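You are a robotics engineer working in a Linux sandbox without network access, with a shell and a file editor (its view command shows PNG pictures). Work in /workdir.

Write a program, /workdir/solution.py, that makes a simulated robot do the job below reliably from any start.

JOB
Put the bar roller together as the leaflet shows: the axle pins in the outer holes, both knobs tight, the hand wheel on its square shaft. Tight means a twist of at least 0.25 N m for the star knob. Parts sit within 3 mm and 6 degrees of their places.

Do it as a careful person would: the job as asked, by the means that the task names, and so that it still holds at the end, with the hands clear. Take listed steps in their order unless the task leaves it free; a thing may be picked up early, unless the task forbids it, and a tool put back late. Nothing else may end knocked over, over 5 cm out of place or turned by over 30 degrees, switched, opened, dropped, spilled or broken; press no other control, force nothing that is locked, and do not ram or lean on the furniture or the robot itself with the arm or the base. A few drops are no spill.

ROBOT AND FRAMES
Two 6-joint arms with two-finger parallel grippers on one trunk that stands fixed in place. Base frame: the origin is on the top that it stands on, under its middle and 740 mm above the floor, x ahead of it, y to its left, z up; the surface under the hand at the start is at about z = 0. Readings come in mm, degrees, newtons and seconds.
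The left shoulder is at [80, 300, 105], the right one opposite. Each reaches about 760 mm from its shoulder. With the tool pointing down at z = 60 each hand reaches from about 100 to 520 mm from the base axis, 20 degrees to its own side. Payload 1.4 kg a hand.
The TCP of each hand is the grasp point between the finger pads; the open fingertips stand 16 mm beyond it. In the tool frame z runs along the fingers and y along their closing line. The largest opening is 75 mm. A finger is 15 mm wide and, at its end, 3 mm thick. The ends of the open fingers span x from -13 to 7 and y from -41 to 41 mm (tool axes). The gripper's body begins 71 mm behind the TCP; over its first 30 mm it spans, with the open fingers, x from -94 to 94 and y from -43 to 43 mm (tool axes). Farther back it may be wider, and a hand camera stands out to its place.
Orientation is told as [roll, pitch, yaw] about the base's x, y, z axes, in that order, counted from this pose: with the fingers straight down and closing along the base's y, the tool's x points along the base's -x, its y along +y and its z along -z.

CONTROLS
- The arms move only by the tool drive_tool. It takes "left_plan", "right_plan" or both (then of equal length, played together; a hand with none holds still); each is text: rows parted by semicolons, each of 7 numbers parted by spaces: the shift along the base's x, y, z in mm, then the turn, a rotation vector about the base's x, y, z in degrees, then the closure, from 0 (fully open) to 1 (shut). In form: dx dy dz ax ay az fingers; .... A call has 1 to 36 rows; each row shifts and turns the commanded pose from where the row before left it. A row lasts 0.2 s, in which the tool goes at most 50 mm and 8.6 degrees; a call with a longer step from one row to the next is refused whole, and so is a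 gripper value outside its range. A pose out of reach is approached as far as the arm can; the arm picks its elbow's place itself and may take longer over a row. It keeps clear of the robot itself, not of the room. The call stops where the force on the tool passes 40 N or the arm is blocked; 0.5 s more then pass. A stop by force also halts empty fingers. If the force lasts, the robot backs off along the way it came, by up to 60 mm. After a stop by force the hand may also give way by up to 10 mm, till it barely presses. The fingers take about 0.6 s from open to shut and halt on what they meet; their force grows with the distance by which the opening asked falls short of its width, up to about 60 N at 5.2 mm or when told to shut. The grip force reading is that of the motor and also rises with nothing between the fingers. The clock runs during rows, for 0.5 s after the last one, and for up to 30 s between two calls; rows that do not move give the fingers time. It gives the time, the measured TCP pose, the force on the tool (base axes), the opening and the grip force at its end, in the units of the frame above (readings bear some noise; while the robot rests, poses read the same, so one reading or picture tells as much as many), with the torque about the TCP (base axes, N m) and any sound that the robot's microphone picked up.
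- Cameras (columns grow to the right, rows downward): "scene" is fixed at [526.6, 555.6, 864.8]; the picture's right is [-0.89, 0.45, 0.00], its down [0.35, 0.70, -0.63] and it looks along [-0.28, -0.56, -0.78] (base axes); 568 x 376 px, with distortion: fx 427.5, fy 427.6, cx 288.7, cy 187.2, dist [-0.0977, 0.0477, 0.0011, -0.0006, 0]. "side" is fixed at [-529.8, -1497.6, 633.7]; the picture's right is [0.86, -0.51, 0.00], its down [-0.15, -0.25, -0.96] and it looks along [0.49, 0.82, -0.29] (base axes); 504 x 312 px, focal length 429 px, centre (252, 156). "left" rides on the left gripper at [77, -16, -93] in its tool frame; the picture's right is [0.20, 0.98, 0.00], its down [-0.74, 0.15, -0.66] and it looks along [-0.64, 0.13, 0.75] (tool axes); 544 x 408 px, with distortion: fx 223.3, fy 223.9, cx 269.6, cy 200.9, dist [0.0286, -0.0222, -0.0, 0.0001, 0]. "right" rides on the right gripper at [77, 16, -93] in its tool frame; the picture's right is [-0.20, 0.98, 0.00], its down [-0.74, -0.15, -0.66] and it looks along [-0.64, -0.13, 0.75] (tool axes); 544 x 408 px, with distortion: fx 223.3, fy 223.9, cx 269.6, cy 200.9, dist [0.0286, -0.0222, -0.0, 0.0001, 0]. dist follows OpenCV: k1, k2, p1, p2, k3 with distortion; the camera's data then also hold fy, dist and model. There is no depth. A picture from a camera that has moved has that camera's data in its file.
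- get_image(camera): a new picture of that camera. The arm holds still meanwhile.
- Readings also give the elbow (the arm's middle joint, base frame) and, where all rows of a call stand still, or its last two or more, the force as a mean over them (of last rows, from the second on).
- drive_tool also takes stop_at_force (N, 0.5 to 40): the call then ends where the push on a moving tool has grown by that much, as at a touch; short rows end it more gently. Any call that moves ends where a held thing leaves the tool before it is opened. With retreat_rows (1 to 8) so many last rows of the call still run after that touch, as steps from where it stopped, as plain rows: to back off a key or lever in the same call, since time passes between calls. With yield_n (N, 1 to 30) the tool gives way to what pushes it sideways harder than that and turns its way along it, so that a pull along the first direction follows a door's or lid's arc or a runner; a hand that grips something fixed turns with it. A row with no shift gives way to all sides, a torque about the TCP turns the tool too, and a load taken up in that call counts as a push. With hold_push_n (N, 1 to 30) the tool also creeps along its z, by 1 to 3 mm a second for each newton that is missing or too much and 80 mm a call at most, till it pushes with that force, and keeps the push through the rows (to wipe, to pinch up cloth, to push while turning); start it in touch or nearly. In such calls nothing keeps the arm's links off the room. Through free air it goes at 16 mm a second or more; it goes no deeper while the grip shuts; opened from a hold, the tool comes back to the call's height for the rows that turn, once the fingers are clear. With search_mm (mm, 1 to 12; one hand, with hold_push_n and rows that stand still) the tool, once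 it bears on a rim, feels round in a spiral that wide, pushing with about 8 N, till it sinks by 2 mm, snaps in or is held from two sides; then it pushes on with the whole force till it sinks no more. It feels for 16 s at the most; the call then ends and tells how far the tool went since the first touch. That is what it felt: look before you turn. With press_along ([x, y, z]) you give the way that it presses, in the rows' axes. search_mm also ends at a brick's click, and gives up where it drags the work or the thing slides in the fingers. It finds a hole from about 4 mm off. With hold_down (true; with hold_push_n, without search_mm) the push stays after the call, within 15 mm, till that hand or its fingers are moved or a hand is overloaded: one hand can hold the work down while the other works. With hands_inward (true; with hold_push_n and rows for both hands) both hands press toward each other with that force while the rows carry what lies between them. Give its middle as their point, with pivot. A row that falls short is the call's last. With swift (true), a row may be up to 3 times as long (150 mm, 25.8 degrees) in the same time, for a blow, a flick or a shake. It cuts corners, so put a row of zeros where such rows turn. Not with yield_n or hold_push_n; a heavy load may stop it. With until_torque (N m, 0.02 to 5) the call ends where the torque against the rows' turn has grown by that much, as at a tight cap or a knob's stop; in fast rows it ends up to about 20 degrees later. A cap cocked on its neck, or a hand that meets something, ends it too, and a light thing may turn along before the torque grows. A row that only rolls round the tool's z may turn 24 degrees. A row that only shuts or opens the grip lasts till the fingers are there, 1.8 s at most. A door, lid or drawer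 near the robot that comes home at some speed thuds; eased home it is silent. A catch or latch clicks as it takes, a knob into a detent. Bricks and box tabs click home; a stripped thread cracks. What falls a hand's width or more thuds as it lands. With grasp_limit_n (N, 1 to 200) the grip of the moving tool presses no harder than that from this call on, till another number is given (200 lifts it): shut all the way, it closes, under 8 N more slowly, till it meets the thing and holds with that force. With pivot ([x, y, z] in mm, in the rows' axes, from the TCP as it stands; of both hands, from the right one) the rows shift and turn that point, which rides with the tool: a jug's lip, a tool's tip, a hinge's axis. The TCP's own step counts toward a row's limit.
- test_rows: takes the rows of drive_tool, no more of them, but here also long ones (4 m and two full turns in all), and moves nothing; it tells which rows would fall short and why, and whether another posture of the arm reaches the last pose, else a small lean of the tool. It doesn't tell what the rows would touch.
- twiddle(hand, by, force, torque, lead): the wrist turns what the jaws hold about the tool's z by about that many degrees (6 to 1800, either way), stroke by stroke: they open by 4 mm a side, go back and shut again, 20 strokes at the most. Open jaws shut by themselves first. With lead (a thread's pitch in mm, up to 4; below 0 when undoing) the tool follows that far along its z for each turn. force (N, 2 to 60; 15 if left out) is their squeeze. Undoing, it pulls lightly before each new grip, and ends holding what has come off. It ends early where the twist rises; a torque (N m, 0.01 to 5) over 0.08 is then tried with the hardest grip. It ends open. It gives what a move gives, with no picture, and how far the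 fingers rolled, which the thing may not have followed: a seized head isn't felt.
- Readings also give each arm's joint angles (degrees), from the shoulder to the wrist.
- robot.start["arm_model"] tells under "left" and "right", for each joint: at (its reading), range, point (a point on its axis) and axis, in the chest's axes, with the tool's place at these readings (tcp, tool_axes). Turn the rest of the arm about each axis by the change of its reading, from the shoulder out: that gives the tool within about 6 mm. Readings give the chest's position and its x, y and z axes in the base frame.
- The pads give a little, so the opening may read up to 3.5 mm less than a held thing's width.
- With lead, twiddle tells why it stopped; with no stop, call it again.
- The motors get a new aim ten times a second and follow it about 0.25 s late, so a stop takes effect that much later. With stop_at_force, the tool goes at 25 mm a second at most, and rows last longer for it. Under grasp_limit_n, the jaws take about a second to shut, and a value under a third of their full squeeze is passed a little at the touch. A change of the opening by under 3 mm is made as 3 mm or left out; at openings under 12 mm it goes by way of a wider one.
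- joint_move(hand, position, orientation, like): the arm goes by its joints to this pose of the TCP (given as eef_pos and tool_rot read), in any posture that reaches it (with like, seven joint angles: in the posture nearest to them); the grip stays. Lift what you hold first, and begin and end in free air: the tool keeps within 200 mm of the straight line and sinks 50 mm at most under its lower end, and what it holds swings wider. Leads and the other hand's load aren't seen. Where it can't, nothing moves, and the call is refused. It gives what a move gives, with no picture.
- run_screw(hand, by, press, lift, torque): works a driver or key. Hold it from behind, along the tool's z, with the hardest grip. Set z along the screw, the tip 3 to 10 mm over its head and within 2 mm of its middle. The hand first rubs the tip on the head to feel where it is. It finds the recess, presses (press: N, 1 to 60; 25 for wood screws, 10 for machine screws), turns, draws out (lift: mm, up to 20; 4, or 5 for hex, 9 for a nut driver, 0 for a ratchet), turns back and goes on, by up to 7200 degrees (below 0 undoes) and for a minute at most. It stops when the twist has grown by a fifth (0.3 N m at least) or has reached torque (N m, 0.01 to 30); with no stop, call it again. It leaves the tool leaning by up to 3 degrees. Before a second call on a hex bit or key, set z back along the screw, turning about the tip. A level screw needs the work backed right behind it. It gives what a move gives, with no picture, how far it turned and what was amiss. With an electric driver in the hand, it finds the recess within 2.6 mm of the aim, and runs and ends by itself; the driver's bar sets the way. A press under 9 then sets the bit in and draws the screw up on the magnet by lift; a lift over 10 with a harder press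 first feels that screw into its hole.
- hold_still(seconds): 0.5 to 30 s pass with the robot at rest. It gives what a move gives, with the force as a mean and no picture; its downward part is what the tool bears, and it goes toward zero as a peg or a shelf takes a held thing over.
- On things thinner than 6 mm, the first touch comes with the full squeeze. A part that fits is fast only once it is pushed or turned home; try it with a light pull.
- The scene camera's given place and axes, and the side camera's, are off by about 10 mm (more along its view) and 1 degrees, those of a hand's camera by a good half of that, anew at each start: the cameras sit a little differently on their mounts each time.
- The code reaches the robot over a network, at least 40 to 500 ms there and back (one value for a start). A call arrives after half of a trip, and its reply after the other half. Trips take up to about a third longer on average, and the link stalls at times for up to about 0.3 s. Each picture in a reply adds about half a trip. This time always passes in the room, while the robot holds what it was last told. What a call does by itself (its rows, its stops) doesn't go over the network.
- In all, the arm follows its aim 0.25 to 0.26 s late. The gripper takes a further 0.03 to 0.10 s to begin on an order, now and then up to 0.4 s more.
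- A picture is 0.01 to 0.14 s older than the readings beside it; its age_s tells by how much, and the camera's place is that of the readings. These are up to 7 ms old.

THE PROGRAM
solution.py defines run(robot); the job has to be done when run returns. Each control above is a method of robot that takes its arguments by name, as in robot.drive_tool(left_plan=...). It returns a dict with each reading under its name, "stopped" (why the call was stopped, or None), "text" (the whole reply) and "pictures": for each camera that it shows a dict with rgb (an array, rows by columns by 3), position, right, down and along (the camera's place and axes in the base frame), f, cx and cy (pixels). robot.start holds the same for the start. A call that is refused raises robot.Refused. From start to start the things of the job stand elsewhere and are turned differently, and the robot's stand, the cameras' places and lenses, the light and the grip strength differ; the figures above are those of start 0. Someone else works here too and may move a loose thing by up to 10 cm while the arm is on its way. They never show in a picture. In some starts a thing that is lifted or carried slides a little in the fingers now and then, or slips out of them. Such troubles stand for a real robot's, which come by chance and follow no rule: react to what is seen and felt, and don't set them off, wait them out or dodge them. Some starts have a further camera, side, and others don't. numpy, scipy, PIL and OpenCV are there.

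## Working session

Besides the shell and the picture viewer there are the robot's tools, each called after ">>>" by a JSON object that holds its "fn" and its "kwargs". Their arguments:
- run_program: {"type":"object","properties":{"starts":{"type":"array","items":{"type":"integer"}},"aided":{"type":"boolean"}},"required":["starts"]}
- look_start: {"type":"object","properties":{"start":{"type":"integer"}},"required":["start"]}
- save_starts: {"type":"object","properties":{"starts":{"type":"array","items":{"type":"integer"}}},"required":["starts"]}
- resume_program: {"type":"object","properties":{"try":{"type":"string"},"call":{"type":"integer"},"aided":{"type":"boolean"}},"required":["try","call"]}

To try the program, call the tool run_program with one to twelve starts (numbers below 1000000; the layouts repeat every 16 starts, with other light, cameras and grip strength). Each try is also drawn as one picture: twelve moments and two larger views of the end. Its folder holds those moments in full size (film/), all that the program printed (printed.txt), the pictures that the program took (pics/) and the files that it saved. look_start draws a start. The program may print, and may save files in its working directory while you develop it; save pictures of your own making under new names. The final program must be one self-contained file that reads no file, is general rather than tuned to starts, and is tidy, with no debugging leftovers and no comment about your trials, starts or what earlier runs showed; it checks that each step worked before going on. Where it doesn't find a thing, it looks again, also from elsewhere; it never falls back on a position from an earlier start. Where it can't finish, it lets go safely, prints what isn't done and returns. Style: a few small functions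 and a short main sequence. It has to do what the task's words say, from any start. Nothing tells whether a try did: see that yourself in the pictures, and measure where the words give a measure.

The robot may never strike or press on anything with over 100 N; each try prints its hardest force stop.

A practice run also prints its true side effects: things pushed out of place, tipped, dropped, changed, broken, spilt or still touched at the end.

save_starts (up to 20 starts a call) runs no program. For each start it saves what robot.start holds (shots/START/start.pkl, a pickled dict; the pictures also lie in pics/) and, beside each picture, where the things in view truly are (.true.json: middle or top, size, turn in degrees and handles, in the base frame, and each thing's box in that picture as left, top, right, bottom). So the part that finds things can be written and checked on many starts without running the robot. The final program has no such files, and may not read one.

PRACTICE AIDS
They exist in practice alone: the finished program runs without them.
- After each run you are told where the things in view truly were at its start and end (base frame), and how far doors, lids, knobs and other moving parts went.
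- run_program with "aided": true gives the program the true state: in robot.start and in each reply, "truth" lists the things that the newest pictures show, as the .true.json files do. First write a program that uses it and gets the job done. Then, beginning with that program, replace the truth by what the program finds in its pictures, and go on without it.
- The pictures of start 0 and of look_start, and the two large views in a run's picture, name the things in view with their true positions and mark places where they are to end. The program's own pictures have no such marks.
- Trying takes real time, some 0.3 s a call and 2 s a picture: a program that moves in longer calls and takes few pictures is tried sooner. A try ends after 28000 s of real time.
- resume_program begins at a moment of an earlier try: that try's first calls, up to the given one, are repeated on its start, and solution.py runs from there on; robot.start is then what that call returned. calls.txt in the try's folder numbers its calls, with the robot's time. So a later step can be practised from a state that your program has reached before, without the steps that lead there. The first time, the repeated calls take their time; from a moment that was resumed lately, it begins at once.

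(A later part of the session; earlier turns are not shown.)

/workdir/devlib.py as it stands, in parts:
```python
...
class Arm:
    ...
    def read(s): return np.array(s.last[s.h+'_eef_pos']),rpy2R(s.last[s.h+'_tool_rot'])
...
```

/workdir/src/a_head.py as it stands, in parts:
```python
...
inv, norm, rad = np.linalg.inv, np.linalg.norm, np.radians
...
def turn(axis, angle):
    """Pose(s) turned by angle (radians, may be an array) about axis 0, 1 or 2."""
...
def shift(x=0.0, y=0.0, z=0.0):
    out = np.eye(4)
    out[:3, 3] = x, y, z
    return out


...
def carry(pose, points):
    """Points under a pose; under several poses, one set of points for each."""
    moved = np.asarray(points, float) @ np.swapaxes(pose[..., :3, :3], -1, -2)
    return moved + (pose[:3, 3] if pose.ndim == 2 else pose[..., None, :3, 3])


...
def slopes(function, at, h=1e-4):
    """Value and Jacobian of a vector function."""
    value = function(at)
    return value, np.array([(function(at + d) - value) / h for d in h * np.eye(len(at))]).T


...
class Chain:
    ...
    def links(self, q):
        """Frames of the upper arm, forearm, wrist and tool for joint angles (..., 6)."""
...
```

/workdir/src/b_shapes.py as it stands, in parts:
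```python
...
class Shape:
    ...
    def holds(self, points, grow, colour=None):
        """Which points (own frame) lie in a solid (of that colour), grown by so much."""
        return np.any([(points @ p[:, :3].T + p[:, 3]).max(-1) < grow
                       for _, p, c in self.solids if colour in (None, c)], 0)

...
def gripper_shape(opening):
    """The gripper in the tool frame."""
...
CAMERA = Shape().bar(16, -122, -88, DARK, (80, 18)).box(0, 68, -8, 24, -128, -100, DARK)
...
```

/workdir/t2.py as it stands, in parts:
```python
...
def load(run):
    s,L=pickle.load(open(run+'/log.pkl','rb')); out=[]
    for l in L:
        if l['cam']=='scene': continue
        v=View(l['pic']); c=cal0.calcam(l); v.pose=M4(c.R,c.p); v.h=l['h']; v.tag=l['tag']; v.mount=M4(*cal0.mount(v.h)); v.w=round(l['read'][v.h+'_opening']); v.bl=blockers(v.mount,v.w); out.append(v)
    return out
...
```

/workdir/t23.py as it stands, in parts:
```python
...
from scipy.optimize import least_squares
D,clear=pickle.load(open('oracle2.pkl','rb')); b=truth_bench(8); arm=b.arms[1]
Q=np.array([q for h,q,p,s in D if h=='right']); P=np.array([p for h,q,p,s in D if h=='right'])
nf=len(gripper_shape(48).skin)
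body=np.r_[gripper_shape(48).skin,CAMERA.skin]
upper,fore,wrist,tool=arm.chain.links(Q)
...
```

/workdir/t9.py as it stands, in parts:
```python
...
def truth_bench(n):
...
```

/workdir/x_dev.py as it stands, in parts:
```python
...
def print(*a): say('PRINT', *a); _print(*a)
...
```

View /workdir/v/m.png

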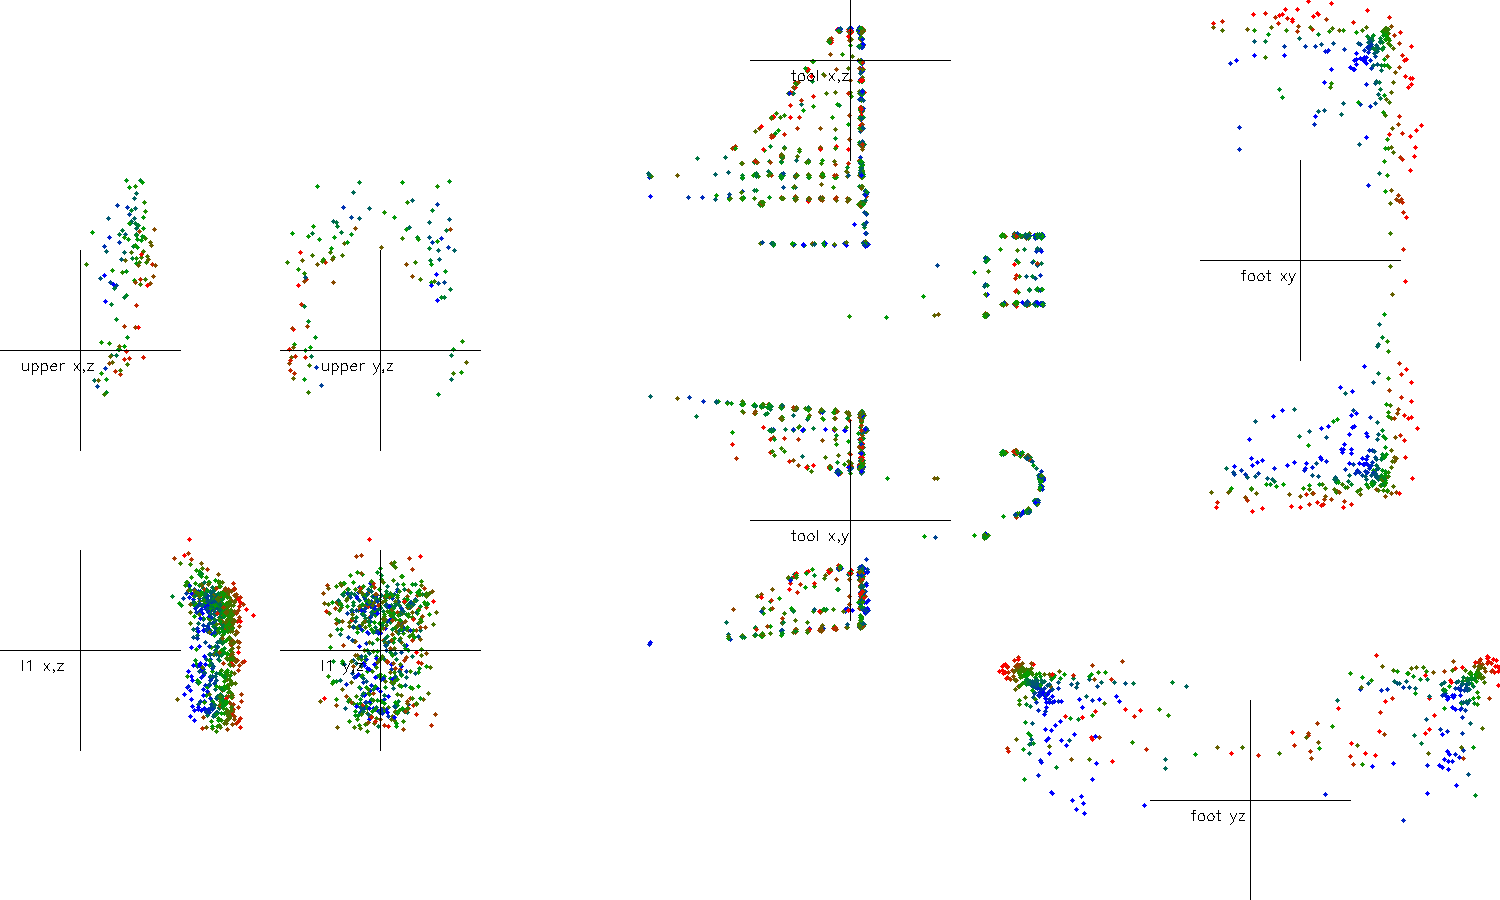

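```bash
cd /workdir && ls runs/021_start1/pics | tail -12 | tr '\n' ' '; ls runs/021_start1/film; cat V.py | head -40; python3 - <<'EOF'
from t9 import *
b=truth_bench(8); arm=b.arms[1]
body=np.r_[gripper_shape(50).skin,CAMERA.skin]
for q in ([116.9,-14.2,132.0,69.4,97.2,-34.3],[116.9,-13.2,133.1,67.1,97.9,-34.6],[116.8,-10.8,137.1,61.3,98.0,-34.6]):
    q=rad(q); upper,fore,wrist,tool=arm.chain.links(q)
    w=carry(tool,body)-[60,-300,0]; own=carry(inv(upper)@tool,body)
    def box(p,lo,hi,r):
        d=np.maximum(np.float32(lo)-p,p-np.float32(hi)); return np.sqrt((np.maximum(d,0)**2).sum(-1))+np.minimum(d.max(-1),0)-r
    l1=carry(inv(shift(*arm.chain.foot)@turn(2,q[0]))@tool,body)
    for nm,d,p in (('foot',box(w,(-43,-113,-50),(43,113,63),0),w),('sh',box(l1,(-20,0,-24),(48.6,0,17.6),25),l1),('up',box(own,(-10,-11,0),(-1,11,264),33),own)):
        k=d.argmin(); print(nm,d[k].round(1),body[k].round(),p[k].round(),end=' | ')
    print()
EOF
```

```text
190_right.json 190_right.png 198_right.json 198_right.png 208_right.json 208_right.png 209_right.json 209_right.png 220_right.json 220_right.png 222_right.json 222_right.png 00_0s.png
01_12s.png
02_24s.png
03_38s.png
04_75s.png
05_86s.png
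06_95s.png
07_106s.png
08_120s.png
09_133s.png
10_149s.png
11_167s.png
from S import *
import sys,os,json,glob as _g
class Try:
    def __init__(s,d):
        s.d=d if d.startswith('runs') else 'runs/'+d
        s.views,s.fits,s.calls=pickle.load(open(s.d+'/log.pkl','rb'))
        pics=sorted((f for f in _g.glob(s.d+'/pics/*.json') if not f.endswith('true.json')),key=lambda f:int(os.path.basename(f).split('_')[0]))
        J=[(f,json.load(open(f))) for f in pics]; s.file={}; k=len(J)-1
        for n in sorted(s.views,reverse=True):
            p,h=s.views[n][:2]
            while k>=0 and not (h in J[k][0] and np.allclose(J[k][1]['position'],p['position'],atol=.06)): k-=1
            s.file[n]=J[k][0][:-5]+'.png'; k-=1
    def view(s,n):
        p,h,op,tone=s.views[n]; v=View({**p,'rgb':cv2.imread(s.file[n])[:,:,::-1]}); v.gripper=gripper_shape(round(op)); v.hand=h; v.opening=op; return v
    def items(s,n,which=4):
        v=s.view(n); out=[]
        for f in s.fits:
            if f[0]==n:
                bl=[(v.gripper,f[7],2)]+[(SHAPES[k],p,.5) for k,p in f[6]]
                out.append((f[1],SHAPES[f[1]],f[which] if f[which] is not None else f[4],bl))
        return v,out
    def show(s,n,kinds=None,which=4,box=None,scale=2,gam=1,marks=True):
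        v,it=s.items(n,which); it=[i[1:] for i in it if kinds is None or i[0] in kinds]
        im=show(v,it if marks else [],scale,crop=False,gam=gam)
        if box: im=im[box[1]*scale:box[3]*scale,box[0]*scale:box[2]*scale]
        return im
if __name__=='__main__':
    T=Try(sys.argv[1]); ns=[int(a) for a in sys.argv[2].split(',')]; box=eval(os.environ.get('BOX','None')); sc=int(os.environ.get('SC',1 if len(ns)>2 and not box else 2))
    mont([T.show(n,box=box,scale=sc,which=int(os.environ.get('W',4)),gam=float(os.environ.get('G',1)),marks=not os.environ.get('RAW')) for n in ns],int(os.environ.get('C',min(3,len(ns)))),labels=ns)
foot -0.3 [ 6. 27. 15.] [-26. 113.  56.] | sh 32.7 [  6.  54. -58.] [106.   3.  22.] | up 35.9 [ 83.  34. -88.] [ 53. -53.  54.] | 
foot 1.6 [ 6. 30. -1.] [-29. 115.  63.] | sh 35.1 [  6.  54. -58.] [109.   1.  14.] | up 36.9 [ 83.  34. -88.] [ 54. -55.  47.] | 
foot -1.6 [  6.  34. -16.] [-33. 111.  55.] | sh 31.8 [ 77.  34. -88.] [ 67. -51.  34.] | up 32.4 [ 83.  34. -88.] [ 47. -55.  27.] | 
```

```bash
cd /workdir && RAW=1 G=0.6 python3 V.py 021_start1 173,181 && python3 -c "
import cv2,numpy as np
a=cv2.imread('v/m.png'); b=cv2.imread('runs/021_start1/film/09_133s.png'); print(b.shape)
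b=cv2.resize(b[40:260,300:500],None,fx=3,fy=3); b=(255*(b/255)**0.6).astype(np.uint8)
a=cv2.resize(a,None,fx=.6,fy=.6); H=max(a.shape[0],b.shape[0]); o=np.zeros((H,a.shape[1]+b.shape[1],3),np.uint8); o[:a.shape[0],:a.shape[1]]=a; o[:b.shape[0],a.shape[1]:]=b; cv2.imwrite('v/m.png',o)"
```

```text
(400, 640, 3)
```

View /workdir/v/m.png

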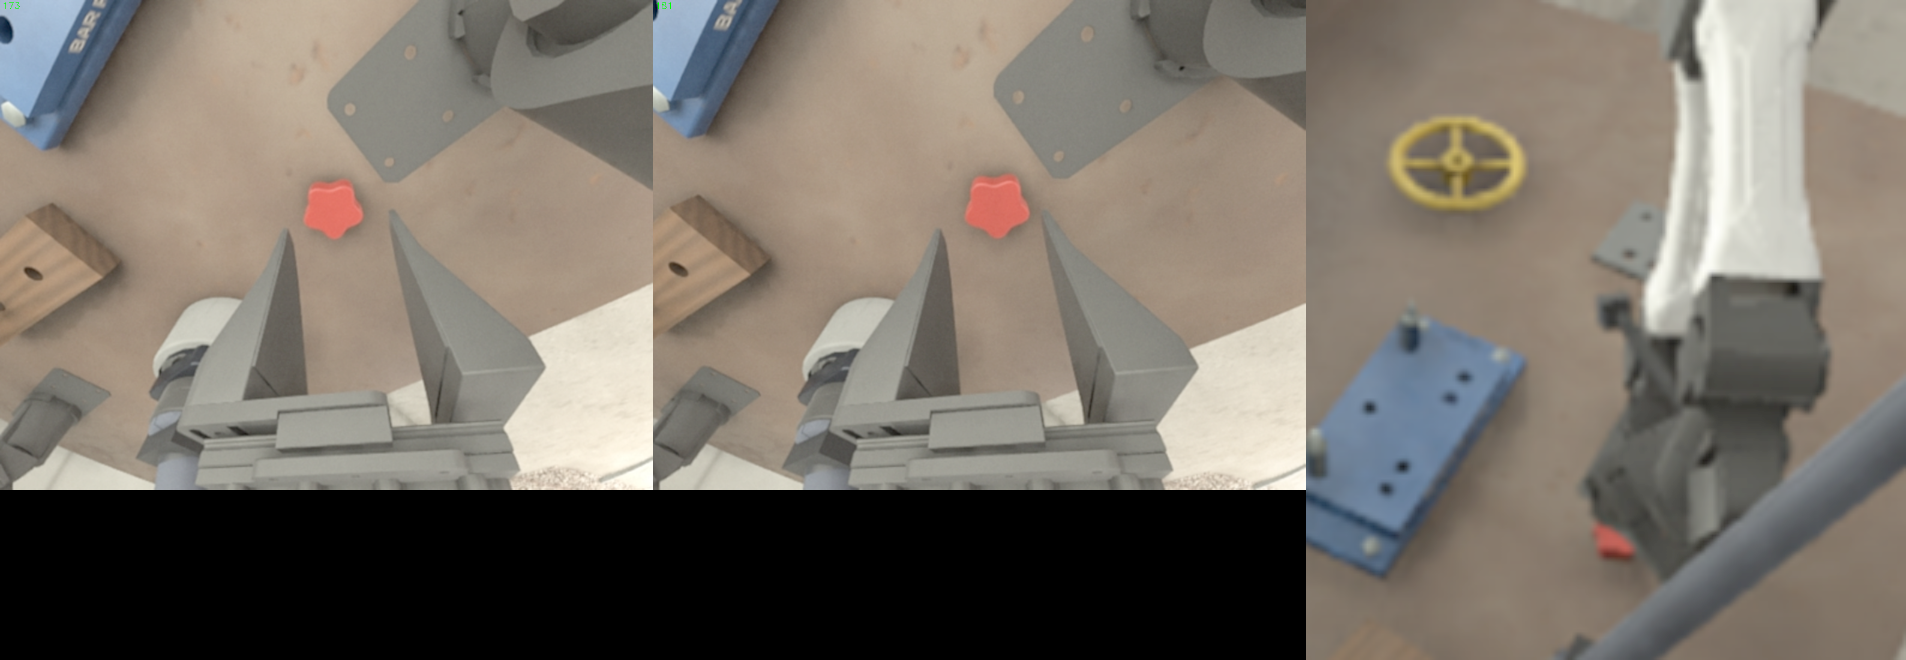

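```bash
cd /workdir && cat > t24.py <<'EOF'
from t9 import *
from scipy.optimize import least_squares
D,clear=pickle.load(open('oracle2.pkl','rb')); b=truth_bench(8); arm=b.arms[1]
Q=np.array([q for h,q,p,s in D if h=='right'])
upper,fore,wrist,tool=arm.chain.links(Q)
F=[shift(-60,300)@tool, inv(shift(*arm.chain.foot)@turn(2,Q[:,0]))@tool, inv(upper)@tool]
def box(p,lo,hi,r):
    d=np.maximum(lo-p,p-np.array(hi)); return np.sqrt((np.maximum(d,0)**2).sum(-1))+np.minimum(d.max(-1),0)-r
# carve: tool-frame voxels vs the foot box
g=np.stack(np.meshgrid(np.arange(-130,131,2),np.arange(-110,111,2),np.arange(-150,41,10),indexing='ij'),-1).astype(np.float32)
free=np.zeros(g.shape[:3],bool); pts=g.reshape(-1,3); fl=free.reshape(-1)
for k in range(len(Q)):
    idx=np.flatnonzero(~fl); p=pts[idx]
    w=carry(F[0][k].astype(np.float32),p); hit=(np.abs(w[:,0])<36)&(np.abs(w[:,1])<100)&(w[:,2]<58)&(w[:,2]>0)
    l=carry(F[1][k].astype(np.float32),p); hit|=(np.hypot(l[:,0]-20,l[:,2])<33)&(np.abs(l[:,1])<30)
    fl[idx[hit]]=True
S=[gripper_shape(75),CAMERA]; ims=[]
for j in range(2,20):
    im=np.where(free[:,:,j,None],255,150).astype(np.uint8).repeat(3,2); ins=S[0].holds(g[:,:,j],0)|S[1].holds(g[:,:,j],0); im[ins,0]=0
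    im=cv2.resize(im,None,fx=2,fy=2,interpolation=0); cv2.putText(im,'z%d'%g[0,0,j,2],(2,14),0,.5,(0,0,255)); cv2.drawMarker(im,(110,130),(0,0,255)); ims.append(im)
cv2.imwrite('v/m.png',np.vstack([np.hstack(ims[i:i+6]) for i in (0,6,12)]))
EOF
time python3 t24.py
```

```text
real	0m3.889s
user	0m4.690s
sys	0m0.080s
```

View /workdir/v/m.png

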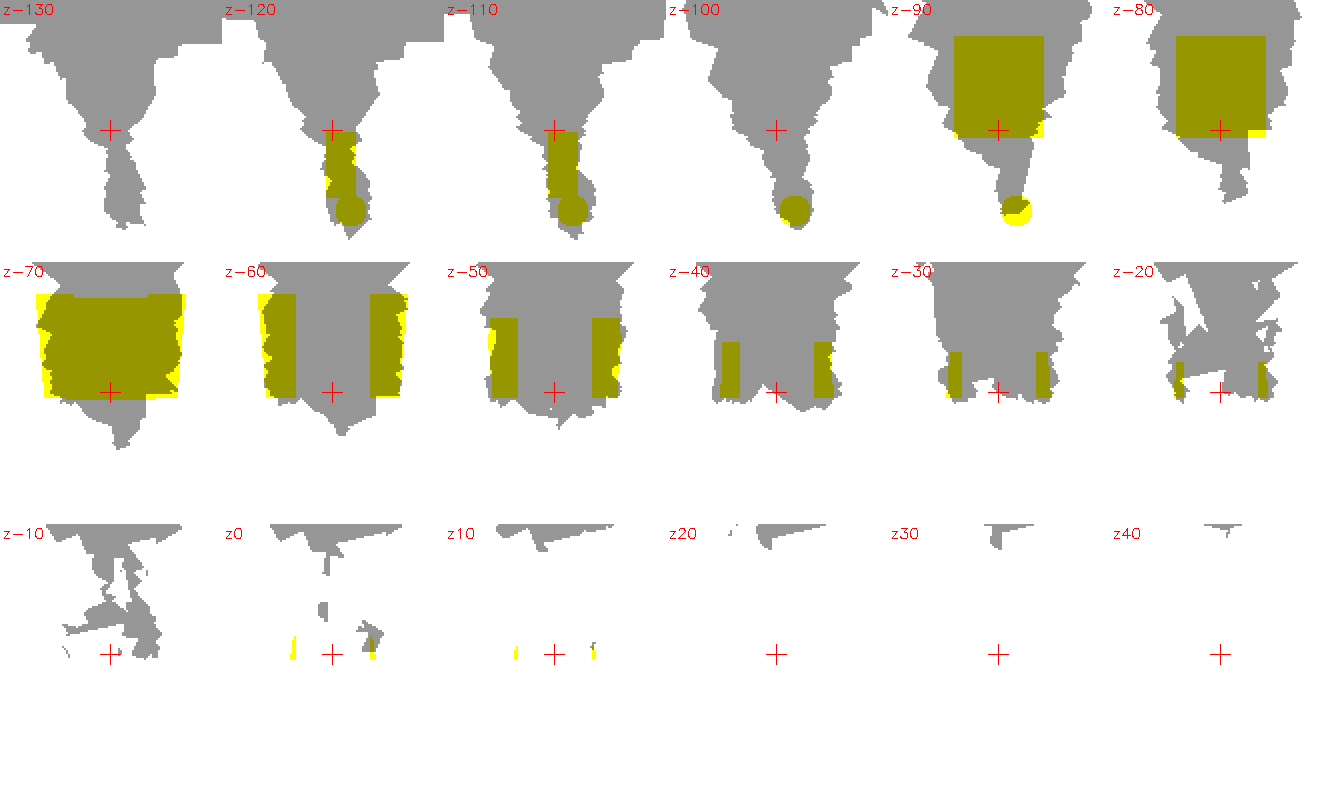

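```bash
cd /workdir && python3 - <<'EOF'
s=open('t23.py').read()
s=s.replace("nf=len(gripper_shape(48).skin)\nbody=np.r_[gripper_shape(48).skin,CAMERA.skin]","sk=gripper_shape(75).skin; sk=sk[sk[:,2]<-20]; nf=len(sk)\nbody=np.r_[sk,CAMERA.skin]")
open('t23.py','w').write(s)
EOF
time python3 t23.py
```

```text
[ 41.8 108.1  66.5   0.   28.5   0.   -2.2   7.   39.1  33.7  28.3   0. ]
0 finger 285 [-14.9  -9.2  -4.2   0.9   9.5  22.3  29.6]
0 body 38 [-18.6 -15.4 -12.2  -8.9  -3.8  -0.2   5.3]
0 cam 30 [-17.2 -16.7  -9.2  -6.   -3.7   1.3   4.9]
1 finger 386 [-9.3 -6.4 -2.2  1.1  5.3 14.4 30.2]
1 body 189 [-13.2  -8.5  -5.1  -3.   -0.5   2.5  14.6]
1 cam 207 [-6.9 -5.3 -2.   0.9  3.2  6.1 16.5]
2 body 1 [2.8 2.8 2.8 2.8 2.8 2.8 2.8]
2 cam 140 [-9.5 -6.3 -2.9 -0.8  3.1 13.  30.5]
real	0m9.311s
user	0m11.029s
sys	0m0.192s
```

View /workdir/v/m.png

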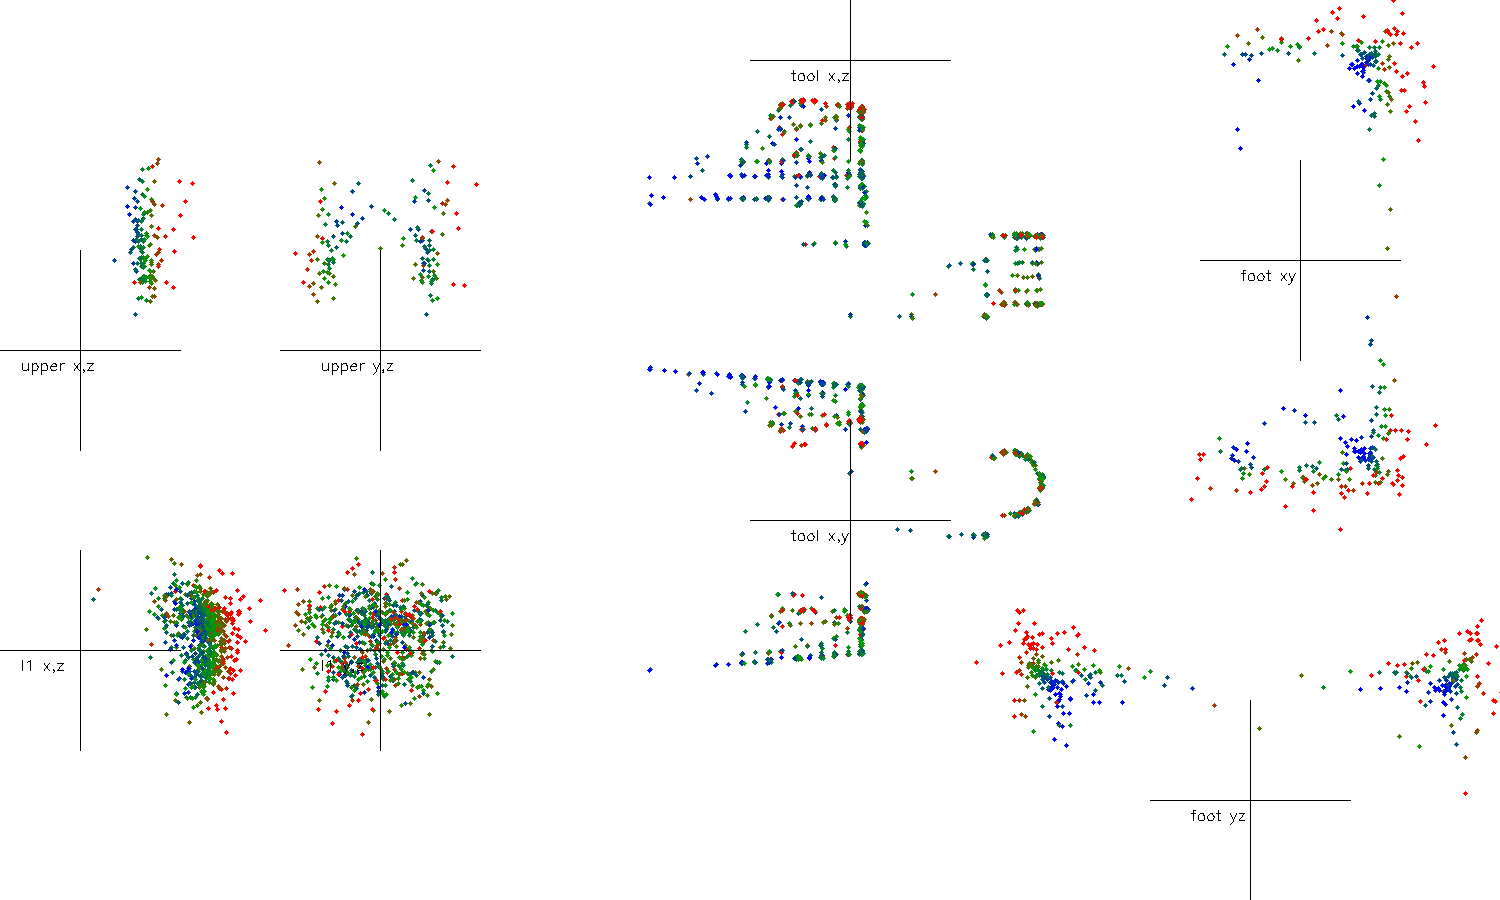

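```bash
cd /workdir && cat > t25.py <<'EOF'
from t9 import *
from scipy.optimize import least_squares
D,clear=pickle.load(open('oracle2.pkl','rb')); b=truth_bench(8); arm=b.arms[1]
Q=np.array([q for h,q,p,s in D if h=='right'])
upper,fore,wrist,tool=arm.chain.links(Q)
F=[shift(-60,300)@tool, inv(shift(*arm.chain.foot)@turn(2,Q[:,0]))@tool, inv(upper)@tool]
def box(p,lo,hi,r):
    d=np.maximum(lo-p,p-np.array(hi)); return np.sqrt((np.maximum(d,0)**2).sum(-1))+np.minimum(d.max(-1),0)-r
def caps(x):  # capsules: a(3) b(3) ra rb
    c=x.reshape(-1,8); t=np.linspace(0,1,7)[:,None]
    P=[np.c_[a[:3]+t*(a[3:6]-a[:3]),a[6]+t*(a[7]-a[6])] for a in c]
    return np.concatenate(P+[p*[1,-1,1,1] for p in P[:NM]])
def parts(x):
    S=caps(x[12:]); w,l1,own=[carry(f,S[:,:3]) for f in F]
    return np.array([box(w,(-x[0],-x[1],-50),(x[0],x[1],x[2]),x[3]), box(l1,(-20,-x[5],x[6]),(x[4],x[5],x[7]),x[8]), box(own,(-10,-x[10],0),(x[9],x[10],264),x[11])])-S[:,3]
op=float(sys.argv[1]); h=op/2; NM=3
x0=np.r_[36,100,55,5, 28,10,-10,5,33, 10,15,15.,  0,h+2,12,-5,h+12,-55,4,12,  -5,h+4,0,-70,h+10,-60,4,10,  -5,h+10,-65,-80,h+10,-65,12,12,  80,18,-100,80,18,-112,16,16,  0,5,-115,70,12,-115,14,14, -20,0,-85,-20,0,-140,30,30]
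def res(x): return np.r_[parts(x).min((0,2)),0.08*(x-x0)]
lo=np.full(len(x0),-np.inf); lo[:12]=[5,50,10,0, 0,0,-60,-30,0, -9,0,0]; lo[12:].reshape(-1,8)[:,6:]=0
r=least_squares(res,x0,loss='soft_l1',f_scale=2,jac=lambda x:slopes(res,x,0.2)[1],max_nfev=60,x_scale=5,bounds=(lo,np.inf)); x=r.x; print(x[:12].round(1)); print(x[12:].reshape(-1,8).round(0))
d=parts(x); g=d.min((0,2)); which=d.min(2).argmin(0); k=d.min(0).argmin(1)//7
for i in range(3):
    for j in range(9):
        s=(which==i)&(k==j)
        if s.sum()>5: print(i,j,s.sum(),np.percentile(g[s],[0,5,25,50,75,95,100]).round(1))
print(np.percentile(g,[0,1,5,25,50,75,95,99,100]).round(1))
EOF
python3 t25.py 48 > o1 & python3 t25.py 75 > o2; wait; cat o1 o2
```

```text
[17.3 85.8 46.4 19.9 23.   0.  -3.9  4.2 41.2 26.5 25.1  3.5]
[[   1.   41.    9.    1.   56.  -65.    6.   12.]
 [   8.   39.   11.  -65.   37.  -54.    3.   27.]
 [ -24.   49.  -66.  -77.   28.  -67.   18.   39.]
 [  92.   20. -103.   83.   18. -114.   13.   20.]
 [  28.    7. -150.   72.   17. -110.    5.   22.]
 [ -13.   -3.  -76.  -34.   -1. -135.   32.   28.]]
0 0 100 [-11.9  -4.2  -1.8   0.5   3.1   7.1  10.1]
0 1 102 [-17.9 -11.2  -3.2   0.1   2.7   7.    9.3]
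0 2 13 [-6.3 -3.7 -1.  -0.3  0.7  2.4  3.5]
0 3 24 [-15.1 -14.2  -4.   -1.3   0.2   6.2   6.4]
0 6 120 [-19.   -5.4  -2.1   0.8   3.3   5.7  10.6]
0 7 102 [-17.4 -10.6  -3.3  -0.2   2.    5.2   8.7]
0 8 12 [-5.2 -5.1 -3.  -1.7 -0.8  1.2  1.6]
1 0 147 [-7.  -3.8 -1.7 -0.6  0.6  2.3  3.9]
1 1 36 [-2.8 -2.3 -1.4  0.3  1.7  3.6  5.2]
1 2 49 [-5.1 -2.9 -0.9  0.   0.8  2.1  4. ]
1 3 149 [-4.9 -3.3 -1.4  0.3  2.   4.6  8.3]
1 4 49 [-4.  -2.9 -0.9 -0.2  1.6  3.3  5.5]
1 5 11 [-1.7 -1.6 -0.9 -0.3  0.8  2.7  2.9]
1 6 176 [-4.7 -3.2 -1.2  0.1  1.4  3.   5.4]
1 7 33 [-2.6 -1.8 -0.7 -0.1  1.3  3.9  6. ]
1 8 34 [-2.8 -1.1 -0.3  0.8  1.5  3.1  5.5]
2 3 104 [-9.5 -6.8 -3.4 -0.1  3.   7.3  9.5]
2 4 13 [-4.5 -4.4 -2.8  0.3  2.1  5.8  6.8]
[-19.  -12.3  -5.4  -1.7  -0.1   1.8   5.1   7.9  10.6]
[14.9 84.3 46.4 15.7 25.6  0.  -3.9  4.4 32.4 23.4  4.2 13.6]
[[   7.   40.    9.   -2.   51.  -54.   10.   21.]
 [ -12.   50.   21.  -55.   37.  -71.    0.   35.]
 [   2.   59.  -66.  -79.   37.  -68.   16.   37.]
 [  72.   17. -113.  105.   10. -118.   31.    5.]
 [   7.    6. -123.   96.   32. -118.   22.    9.]
 [ -26.  -11.  -76.  -47.    7. -143.   46.   33.]]
0 0 129 [-16.7  -9.5  -2.7   0.1   3.    5.6   9.5]
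0 1 56 [-4.7 -3.7 -1.5  0.9  2.7  4.9  7.4]
0 2 29 [-10.8  -7.4  -1.5  -0.7   1.2   3.6   5.3]
0 3 14 [-9.5 -9.4 -5.7 -0.9  1.2  3.9  6.2]
0 6 141 [-15.2  -9.8  -2.6   0.3   2.7   5.6  10. ]
0 7 61 [-14.4  -5.7  -2.3  -0.3   2.    4.6   5.8]
0 8 29 [-9.7 -4.8 -2.7 -1.6  0.8  3.9  6. ]
1 0 86 [-2.8 -2.3 -1.2 -0.2  1.2  2.1  4.1]
1 1 24 [-3.7 -2.9 -1.6 -0.5  0.7  1.6  2.3]
1 2 118 [-4.8 -3.2 -1.3 -0.3  0.6  1.9  4. ]
1 3 141 [-5.4 -3.7 -1.3  0.2  1.5  3.4  9.1]
1 4 24 [-4.9 -2.7 -1.2 -0.4  0.5  2.1  2.5]
1 5 18 [-2.4 -2.1 -1.  -0.   0.8  2.7  4.1]
1 6 114 [-4.3 -2.3 -1.1 -0.1  0.9  3.1  6.5]
1 7 17 [-2.1 -2.  -1.5 -0.6  0.3  1.4  1.9]
1 8 116 [-3.6 -2.6 -0.5  0.8  2.   3.5  4.4]
2 3 113 [-7.7 -7.2 -3.3  0.2  2.3  5.1  9.1]
2 4 41 [-9.2 -7.9 -2.6  0.8  2.7  4.4  4.8]
[-16.7 -10.7  -5.4  -1.6   0.    1.7   4.4   6.8  10. ]
```

```bash
cd /workdir && cat > t26.py <<'EOF'
import pickle,numpy as np,sys
np.set_printoptions(precision=2,suppress=True,linewidth=200)
for t in sys.argv[1:]:
  G=pickle.load(open(f'runs/{t}/glides.pkl','rb'))
  for hand in ('left','right'):
    g=[x for x in G if x[1]==hand and x[3] and not x[4]]
    if len(g)<10: continue
    q0,goal,aim,q=[np.degrees([x[k] for x in g]) for k in (5,6,7,8)]
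    e=aim-q; mv=q-q0; want=goal-q0
    print(t,hand,len(g))
    for j in range(6):
        out=[]
        for lo,hi in ((0.02,0.15),(0.15,0.5),(0.5,2),(2,99)):
            p=(want[:,j]>lo)&(want[:,j]<hi); m=(want[:,j]<-lo)&(want[:,j]>-hi)
            f=lambda s: '%5.2f±%.2f(%2d)'%(np.median(e[s,j]),e[s,j].std(),s.sum()) if s.sum()>2 else ' '*14
            out.append(f(p)+' '+f(m))
        print(j,' | '.join(out),' miss rms %.2f'%np.sqrt(np.mean((goal-q)[:,j]**2)))
EOF
python3 t26.py 021_start5 021_start13
```

```text
021_start5 left 129
0 -0.02±0.11(35) -0.12±0.08(46) |  0.22±0.11(11) -0.14±0.11(14) |                               |                                miss rms 0.10
1  0.53±0.28(20) -0.82±0.45(24) |  0.53±0.29(12) -1.00±0.50(34) |  0.57±0.07( 9) -1.78±0.88(10) |  0.63±0.10( 4) -1.05±0.30( 4)  miss rms 0.25
2  0.06±0.25(20) -0.57±0.31(20) |  0.21±0.36(18) -0.69±0.24(25) |  0.17±0.45(14) -0.91±0.52( 5) |  0.31±0.24(11) -1.07±0.40( 7)  miss rms 0.27
3  0.28±0.21(20) -0.42±0.25(18) |  0.35±0.19(16) -0.52±0.34(29) |                -0.57±0.30(19) |  0.42±0.19( 7) -0.50±0.27(12)  miss rms 0.25
4  0.33±0.26(31) -0.28±0.20(35) |  0.56±0.19(23) -0.44±0.18(16) |  0.63±0.22( 7)                |                                miss rms 0.18
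5  0.22±0.11(34) -0.20±0.11(33) |  0.35±0.11(23) -0.30±0.15(17) |  0.52±0.04( 3)                |                                miss rms 0.13
021_start5 right 109
0  0.19±0.21(31) -0.13±0.27(26) |  0.34±0.26(19) -0.22±0.21(20) |                               |                                miss rms 0.14
1  0.66±0.48(15) -1.33±0.34(17) |  0.65±0.53(33) -1.18±0.76(17) |  0.51±0.22( 6) -1.76±0.47( 9) |                                miss rms 0.30
2  0.51±0.71(12) -0.64±0.36(13) |  0.81±0.57(13) -0.71±0.71(29) |  0.64±0.72(11) -1.14±0.71(19) |  0.36±0.58( 6) -0.73±0.52( 3)  miss rms 0.43
3  0.60±0.32(18) -0.45±0.47(10) |  0.84±0.32(31) -0.37±0.33(24) |  0.66±0.21( 5) -0.44±0.48( 8) |  0.70±0.33( 3) -0.40±0.31( 5)  miss rms 0.31
4  0.25±0.21(21) -0.38±0.18(29) |  0.30±0.22(16) -0.41±0.25(24) |                -0.57±0.15( 5) |                                miss rms 0.19
5  0.69±0.49(32) -0.01±0.38(23) |  0.34±0.32(12) -0.37±0.23(21) |                -0.31±0.13( 3) |                                miss rms 0.16
021_start13 left 27
0  0.17±0.20( 6) -0.02±0.10( 7) |  0.22±0.03( 4) -0.25±0.04( 3) |                               |                                miss rms 0.11
1  0.47±0.26( 3) -0.76±0.23( 3) |  0.28±0.39( 4) -1.26±0.33( 9) |  0.20±0.37( 3)                |                                miss rms 0.28
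2                               |                -1.25±0.34( 5) |  0.10±0.17( 3) -1.22±0.27( 3) | -0.09±0.41( 4)                 miss rms 0.33
3  0.13±0.07( 3) -0.95±0.20( 5) |                -0.84±0.26( 9) |                -1.10±0.22( 3) |                -0.85±0.09( 4)  miss rms 0.20
4  0.64±0.31( 8) -0.31±0.11( 7) |  0.62±0.14( 4)                |  0.81±0.16( 3)                |                                miss rms 0.18
5  0.12±0.16( 9) -0.29±0.09( 5) |  0.29±0.13( 6) -0.53±0.17( 4) |                               |                                miss rms 0.16
021_start13 right 179
0  0.11±0.12(51) -0.05±0.12(48) |  0.21±0.16(39) -0.16±0.13(17) |                               |                                miss rms 0.12
1  0.45±0.26(17) -0.79±0.44(38) |  0.36±0.39(23) -0.98±0.46(53) |  0.68±0.36(23) -1.01±0.63(12) |  0.44±0.52( 3) -0.70±0.46( 3)  miss rms 0.28
2  0.29±0.39(30) -0.62±0.52(26) |  0.50±0.31(23) -1.07±0.47(22) |  0.21±0.59(21) -1.08±0.48(19) |  0.44±0.51(17) -1.43±0.83(11)  miss rms 0.43
3  0.36±0.26(19) -0.34±0.30(22) |  0.48±0.28(20) -0.62±0.42(45) |  0.61±0.12( 6) -0.71±0.45(33) |  0.76±0.39(10) -0.55±0.46(19)  miss rms 0.34
4  0.33±0.24(41) -0.38±0.21(50) |  0.52±0.45(23) -0.44±0.13(31) |  0.74±0.54(11) -0.46±0.45( 8) |                                miss rms 0.18
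5  0.30±0.10(38) -0.26±0.13(51) |  0.44±0.18(22) -0.35±0.13(34) |  0.61±0.06( 4) -0.45±0.08( 7) |                                miss rms 0.14
```

```bash
cd /workdir && cat > t27.py <<'EOF'
import pickle,numpy as np,sys,itertools,glob
np.set_printoptions(precision=3,suppress=True,linewidth=200)
S=[]
for t in sys.argv[1:]:
  G=pickle.load(open(f'runs/{t}/glides.pkl','rb'))
  for hand in ('left','right'): S.append([x for x in G if x[1]==hand])
DRAG=np.array([0.15,0.7,0.5,0.45,0.4,0.25])
def replay(a,a0,b,lam,D=DRAG,keep=0,floor=0.5,cl=1.15):
    E=[]
    for g in S:
        s=np.zeros(6); d=D.copy(); last=None; load=None; gain=a0
        for n,hand,ld,learn,st,q0,goal,aim,q,_ in g:
            q0,goal,aim,q=np.degrees([q0,goal,aim,q])
            if last is None or np.abs(q0-last).max()>3: gain=a0
            if ld!=load:
                gain=a0
                if not ld: s=s*keep
            load=ld; last=q
            if not learn or st: continue
            way=np.sign(goal-q0)*(1-(1-floor)*np.exp(-np.abs(goal-q0)/lam)); moving=np.abs(goal-q0)>0.02
            miss=np.clip(aim-q-s-way*d,-cl,cl)*moving
            E.append(miss); s=s+gain*miss; d=np.clip(d+b*miss*way,0.4*D,2*D); gain=max(a,gain*0.7)
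    return np.sqrt((np.array(E)**2).mean(0))
if __name__=='__main__':
  print(replay(.35,.35,.12,1e-9,floor=1))
  R=[]
  for p in itertools.product((.2,.35,.5),(.35,.6,.9),(0,.05,.12,.25),(0.1,.3,1.),(0,1),(.3,.6,1)):
    r=replay(*p[:4],keep=p[4],floor=p[5]); R.append((r[1:4].mean(),p,r))
  for r in sorted(R,key=lambda r:r[0])[:12]: print(r[1],r[2])
  print(np.array([r[2] for r in R]).min(0),[R[k][1] for k in np.array([r[2] for r in R]).argmin(0)])
EOF
time python3 t27.py 021_start5 021_start13
```

```text
[0.12  0.303 0.35  0.289 0.215 0.14 ]
(0.35, 0.6, 0.12, 0.1, 0, 0.6) [0.115 0.296 0.335 0.283 0.203 0.132]
(0.35, 0.6, 0.25, 0.3, 0, 0.6) [0.111 0.299 0.337 0.278 0.2   0.13 ]
(0.35, 0.6, 0.12, 0.3, 0, 0.6) [0.115 0.303 0.333 0.278 0.2   0.132]
(0.5, 0.6, 0.25, 0.3, 0, 0.6) [0.111 0.296 0.338 0.282 0.198 0.131]
(0.5, 0.6, 0.12, 0.3, 0, 0.6) [0.116 0.301 0.335 0.281 0.198 0.133]
(0.2, 0.6, 0.12, 0.1, 0, 0.6) [0.116 0.301 0.335 0.281 0.206 0.133]
(0.5, 0.6, 0.12, 0.1, 0, 0.6) [0.115 0.294 0.337 0.286 0.201 0.133]
(0.2, 0.6, 0.25, 0.3, 0, 0.6) [0.112 0.305 0.336 0.277 0.204 0.131]
(0.2, 0.6, 0.12, 0.3, 0, 0.6) [0.116 0.309 0.333 0.277 0.204 0.133]
(0.35, 0.6, 0.25, 0.1, 0, 0.6) [0.111 0.295 0.341 0.283 0.204 0.132]
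(0.35, 0.6, 0.25, 1.0, 0, 0.6) [0.114 0.302 0.339 0.279 0.203 0.135]
(0.5, 0.6, 0.25, 1.0, 0, 0.6) [0.114 0.299 0.34  0.282 0.201 0.135]
[0.107 0.292 0.333 0.276 0.191 0.126] [(0.35, 0.6, 0.25, 0.1, 0, 0.3), (0.5, 0.6, 0.25, 0.1, 0, 0.6), (0.2, 0.6, 0.12, 0.3, 0, 0.6), (0.35, 0.35, 0.25, 0.3, 0, 0.6), (0.5, 0.35, 0.25, 0.3, 0, 0.3), (0.35, 0.35, 0.25, 0.1, 0, 0.3)]
real	0m5.535s
user	0m5.632s
sys	0m0.004s
```

```bash
cd /workdir && cat > t28.py <<'EOF'
from t9 import *
from scipy.optimize import least_squares
D,clear=pickle.load(open('oracle2.pkl','rb')); b=truth_bench(8); arm=b.arms[1]
Q=np.array([q for h,q,p,s in D if h=='right'])
body=np.r_[gripper_shape(75).skin,CAMERA.skin]
upper,fore,wrist,tool=arm.chain.links(Q)
own=np.float32(carry(inv(upper)@tool,body)); w=np.float32(carry(tool,body)-arm.chain.foot*[1,1,0])
def box(p,lo,hi,r):
    d=np.maximum(np.float32(lo)-p,p-np.float32(hi)); return np.sqrt((np.maximum(d,0)**2).sum(-1))+np.minimum(d.max(-1),0)-r
foot=box(w,(-36,-100,-50),(36,100,60),0).min(1); print('foot gap',np.percentile(foot[foot<12],[0,5,25,50,75,95,100]).round(1),(foot<12).sum())
s=foot>14; own=own[s]
def g(x): return (norm(own-np.clip(own,(x[0],-abs(x[1]),0),(x[0],abs(x[1]),264)),axis=-1)-np.interp(own[...,2],(x[4],x[5]),x[2:4])).min(1)
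x0=np.array([8,8,41,28,20,60.]); r=least_squares(lambda x:np.r_[g(x),.1*(x-x0)],x0,loss='soft_l1',f_scale=2,jac=lambda x:slopes(lambda x:np.r_[g(x),.1*(x-x0)],x,.3)[1],max_nfev=20); print(r.x.round(1),np.percentile(g(r.x),[0,1,5,25,50,75,95,99,100]).round(1))
for x in ([8,0,42,30,20,60],[8,0,42,32,10,60],[10,0,40,30,20,60]): print(x,np.percentile(g(np.array(x)),[0,1,5,25,50,75,95,99,100]).round(1))
EOF
python3 t28.py
```

```text
foot gap [-20.   -4.8   0.6   4.3   8.1  11.   12. ] 641
[ 4.3  0.1 43.3 28.7 20.7 61.7] [-11.8  -7.9  -5.8  -2.3   0.    2.5   5.2   8.9  36.9]
[8, 0, 42, 30, 20, 60] [-12.2  -9.5  -7.4  -4.3  -1.7   0.9   4.4   8.5  34.7]
[8, 0, 42, 32, 10, 60] [-11.5 -10.   -7.4  -4.4  -1.6   0.9   4.4   9.7  35.3]
[10, 0, 40, 30, 20, 60] [-11.5  -9.9  -7.3  -4.2  -1.4   1.5   5.3   9.4  34.8]
```

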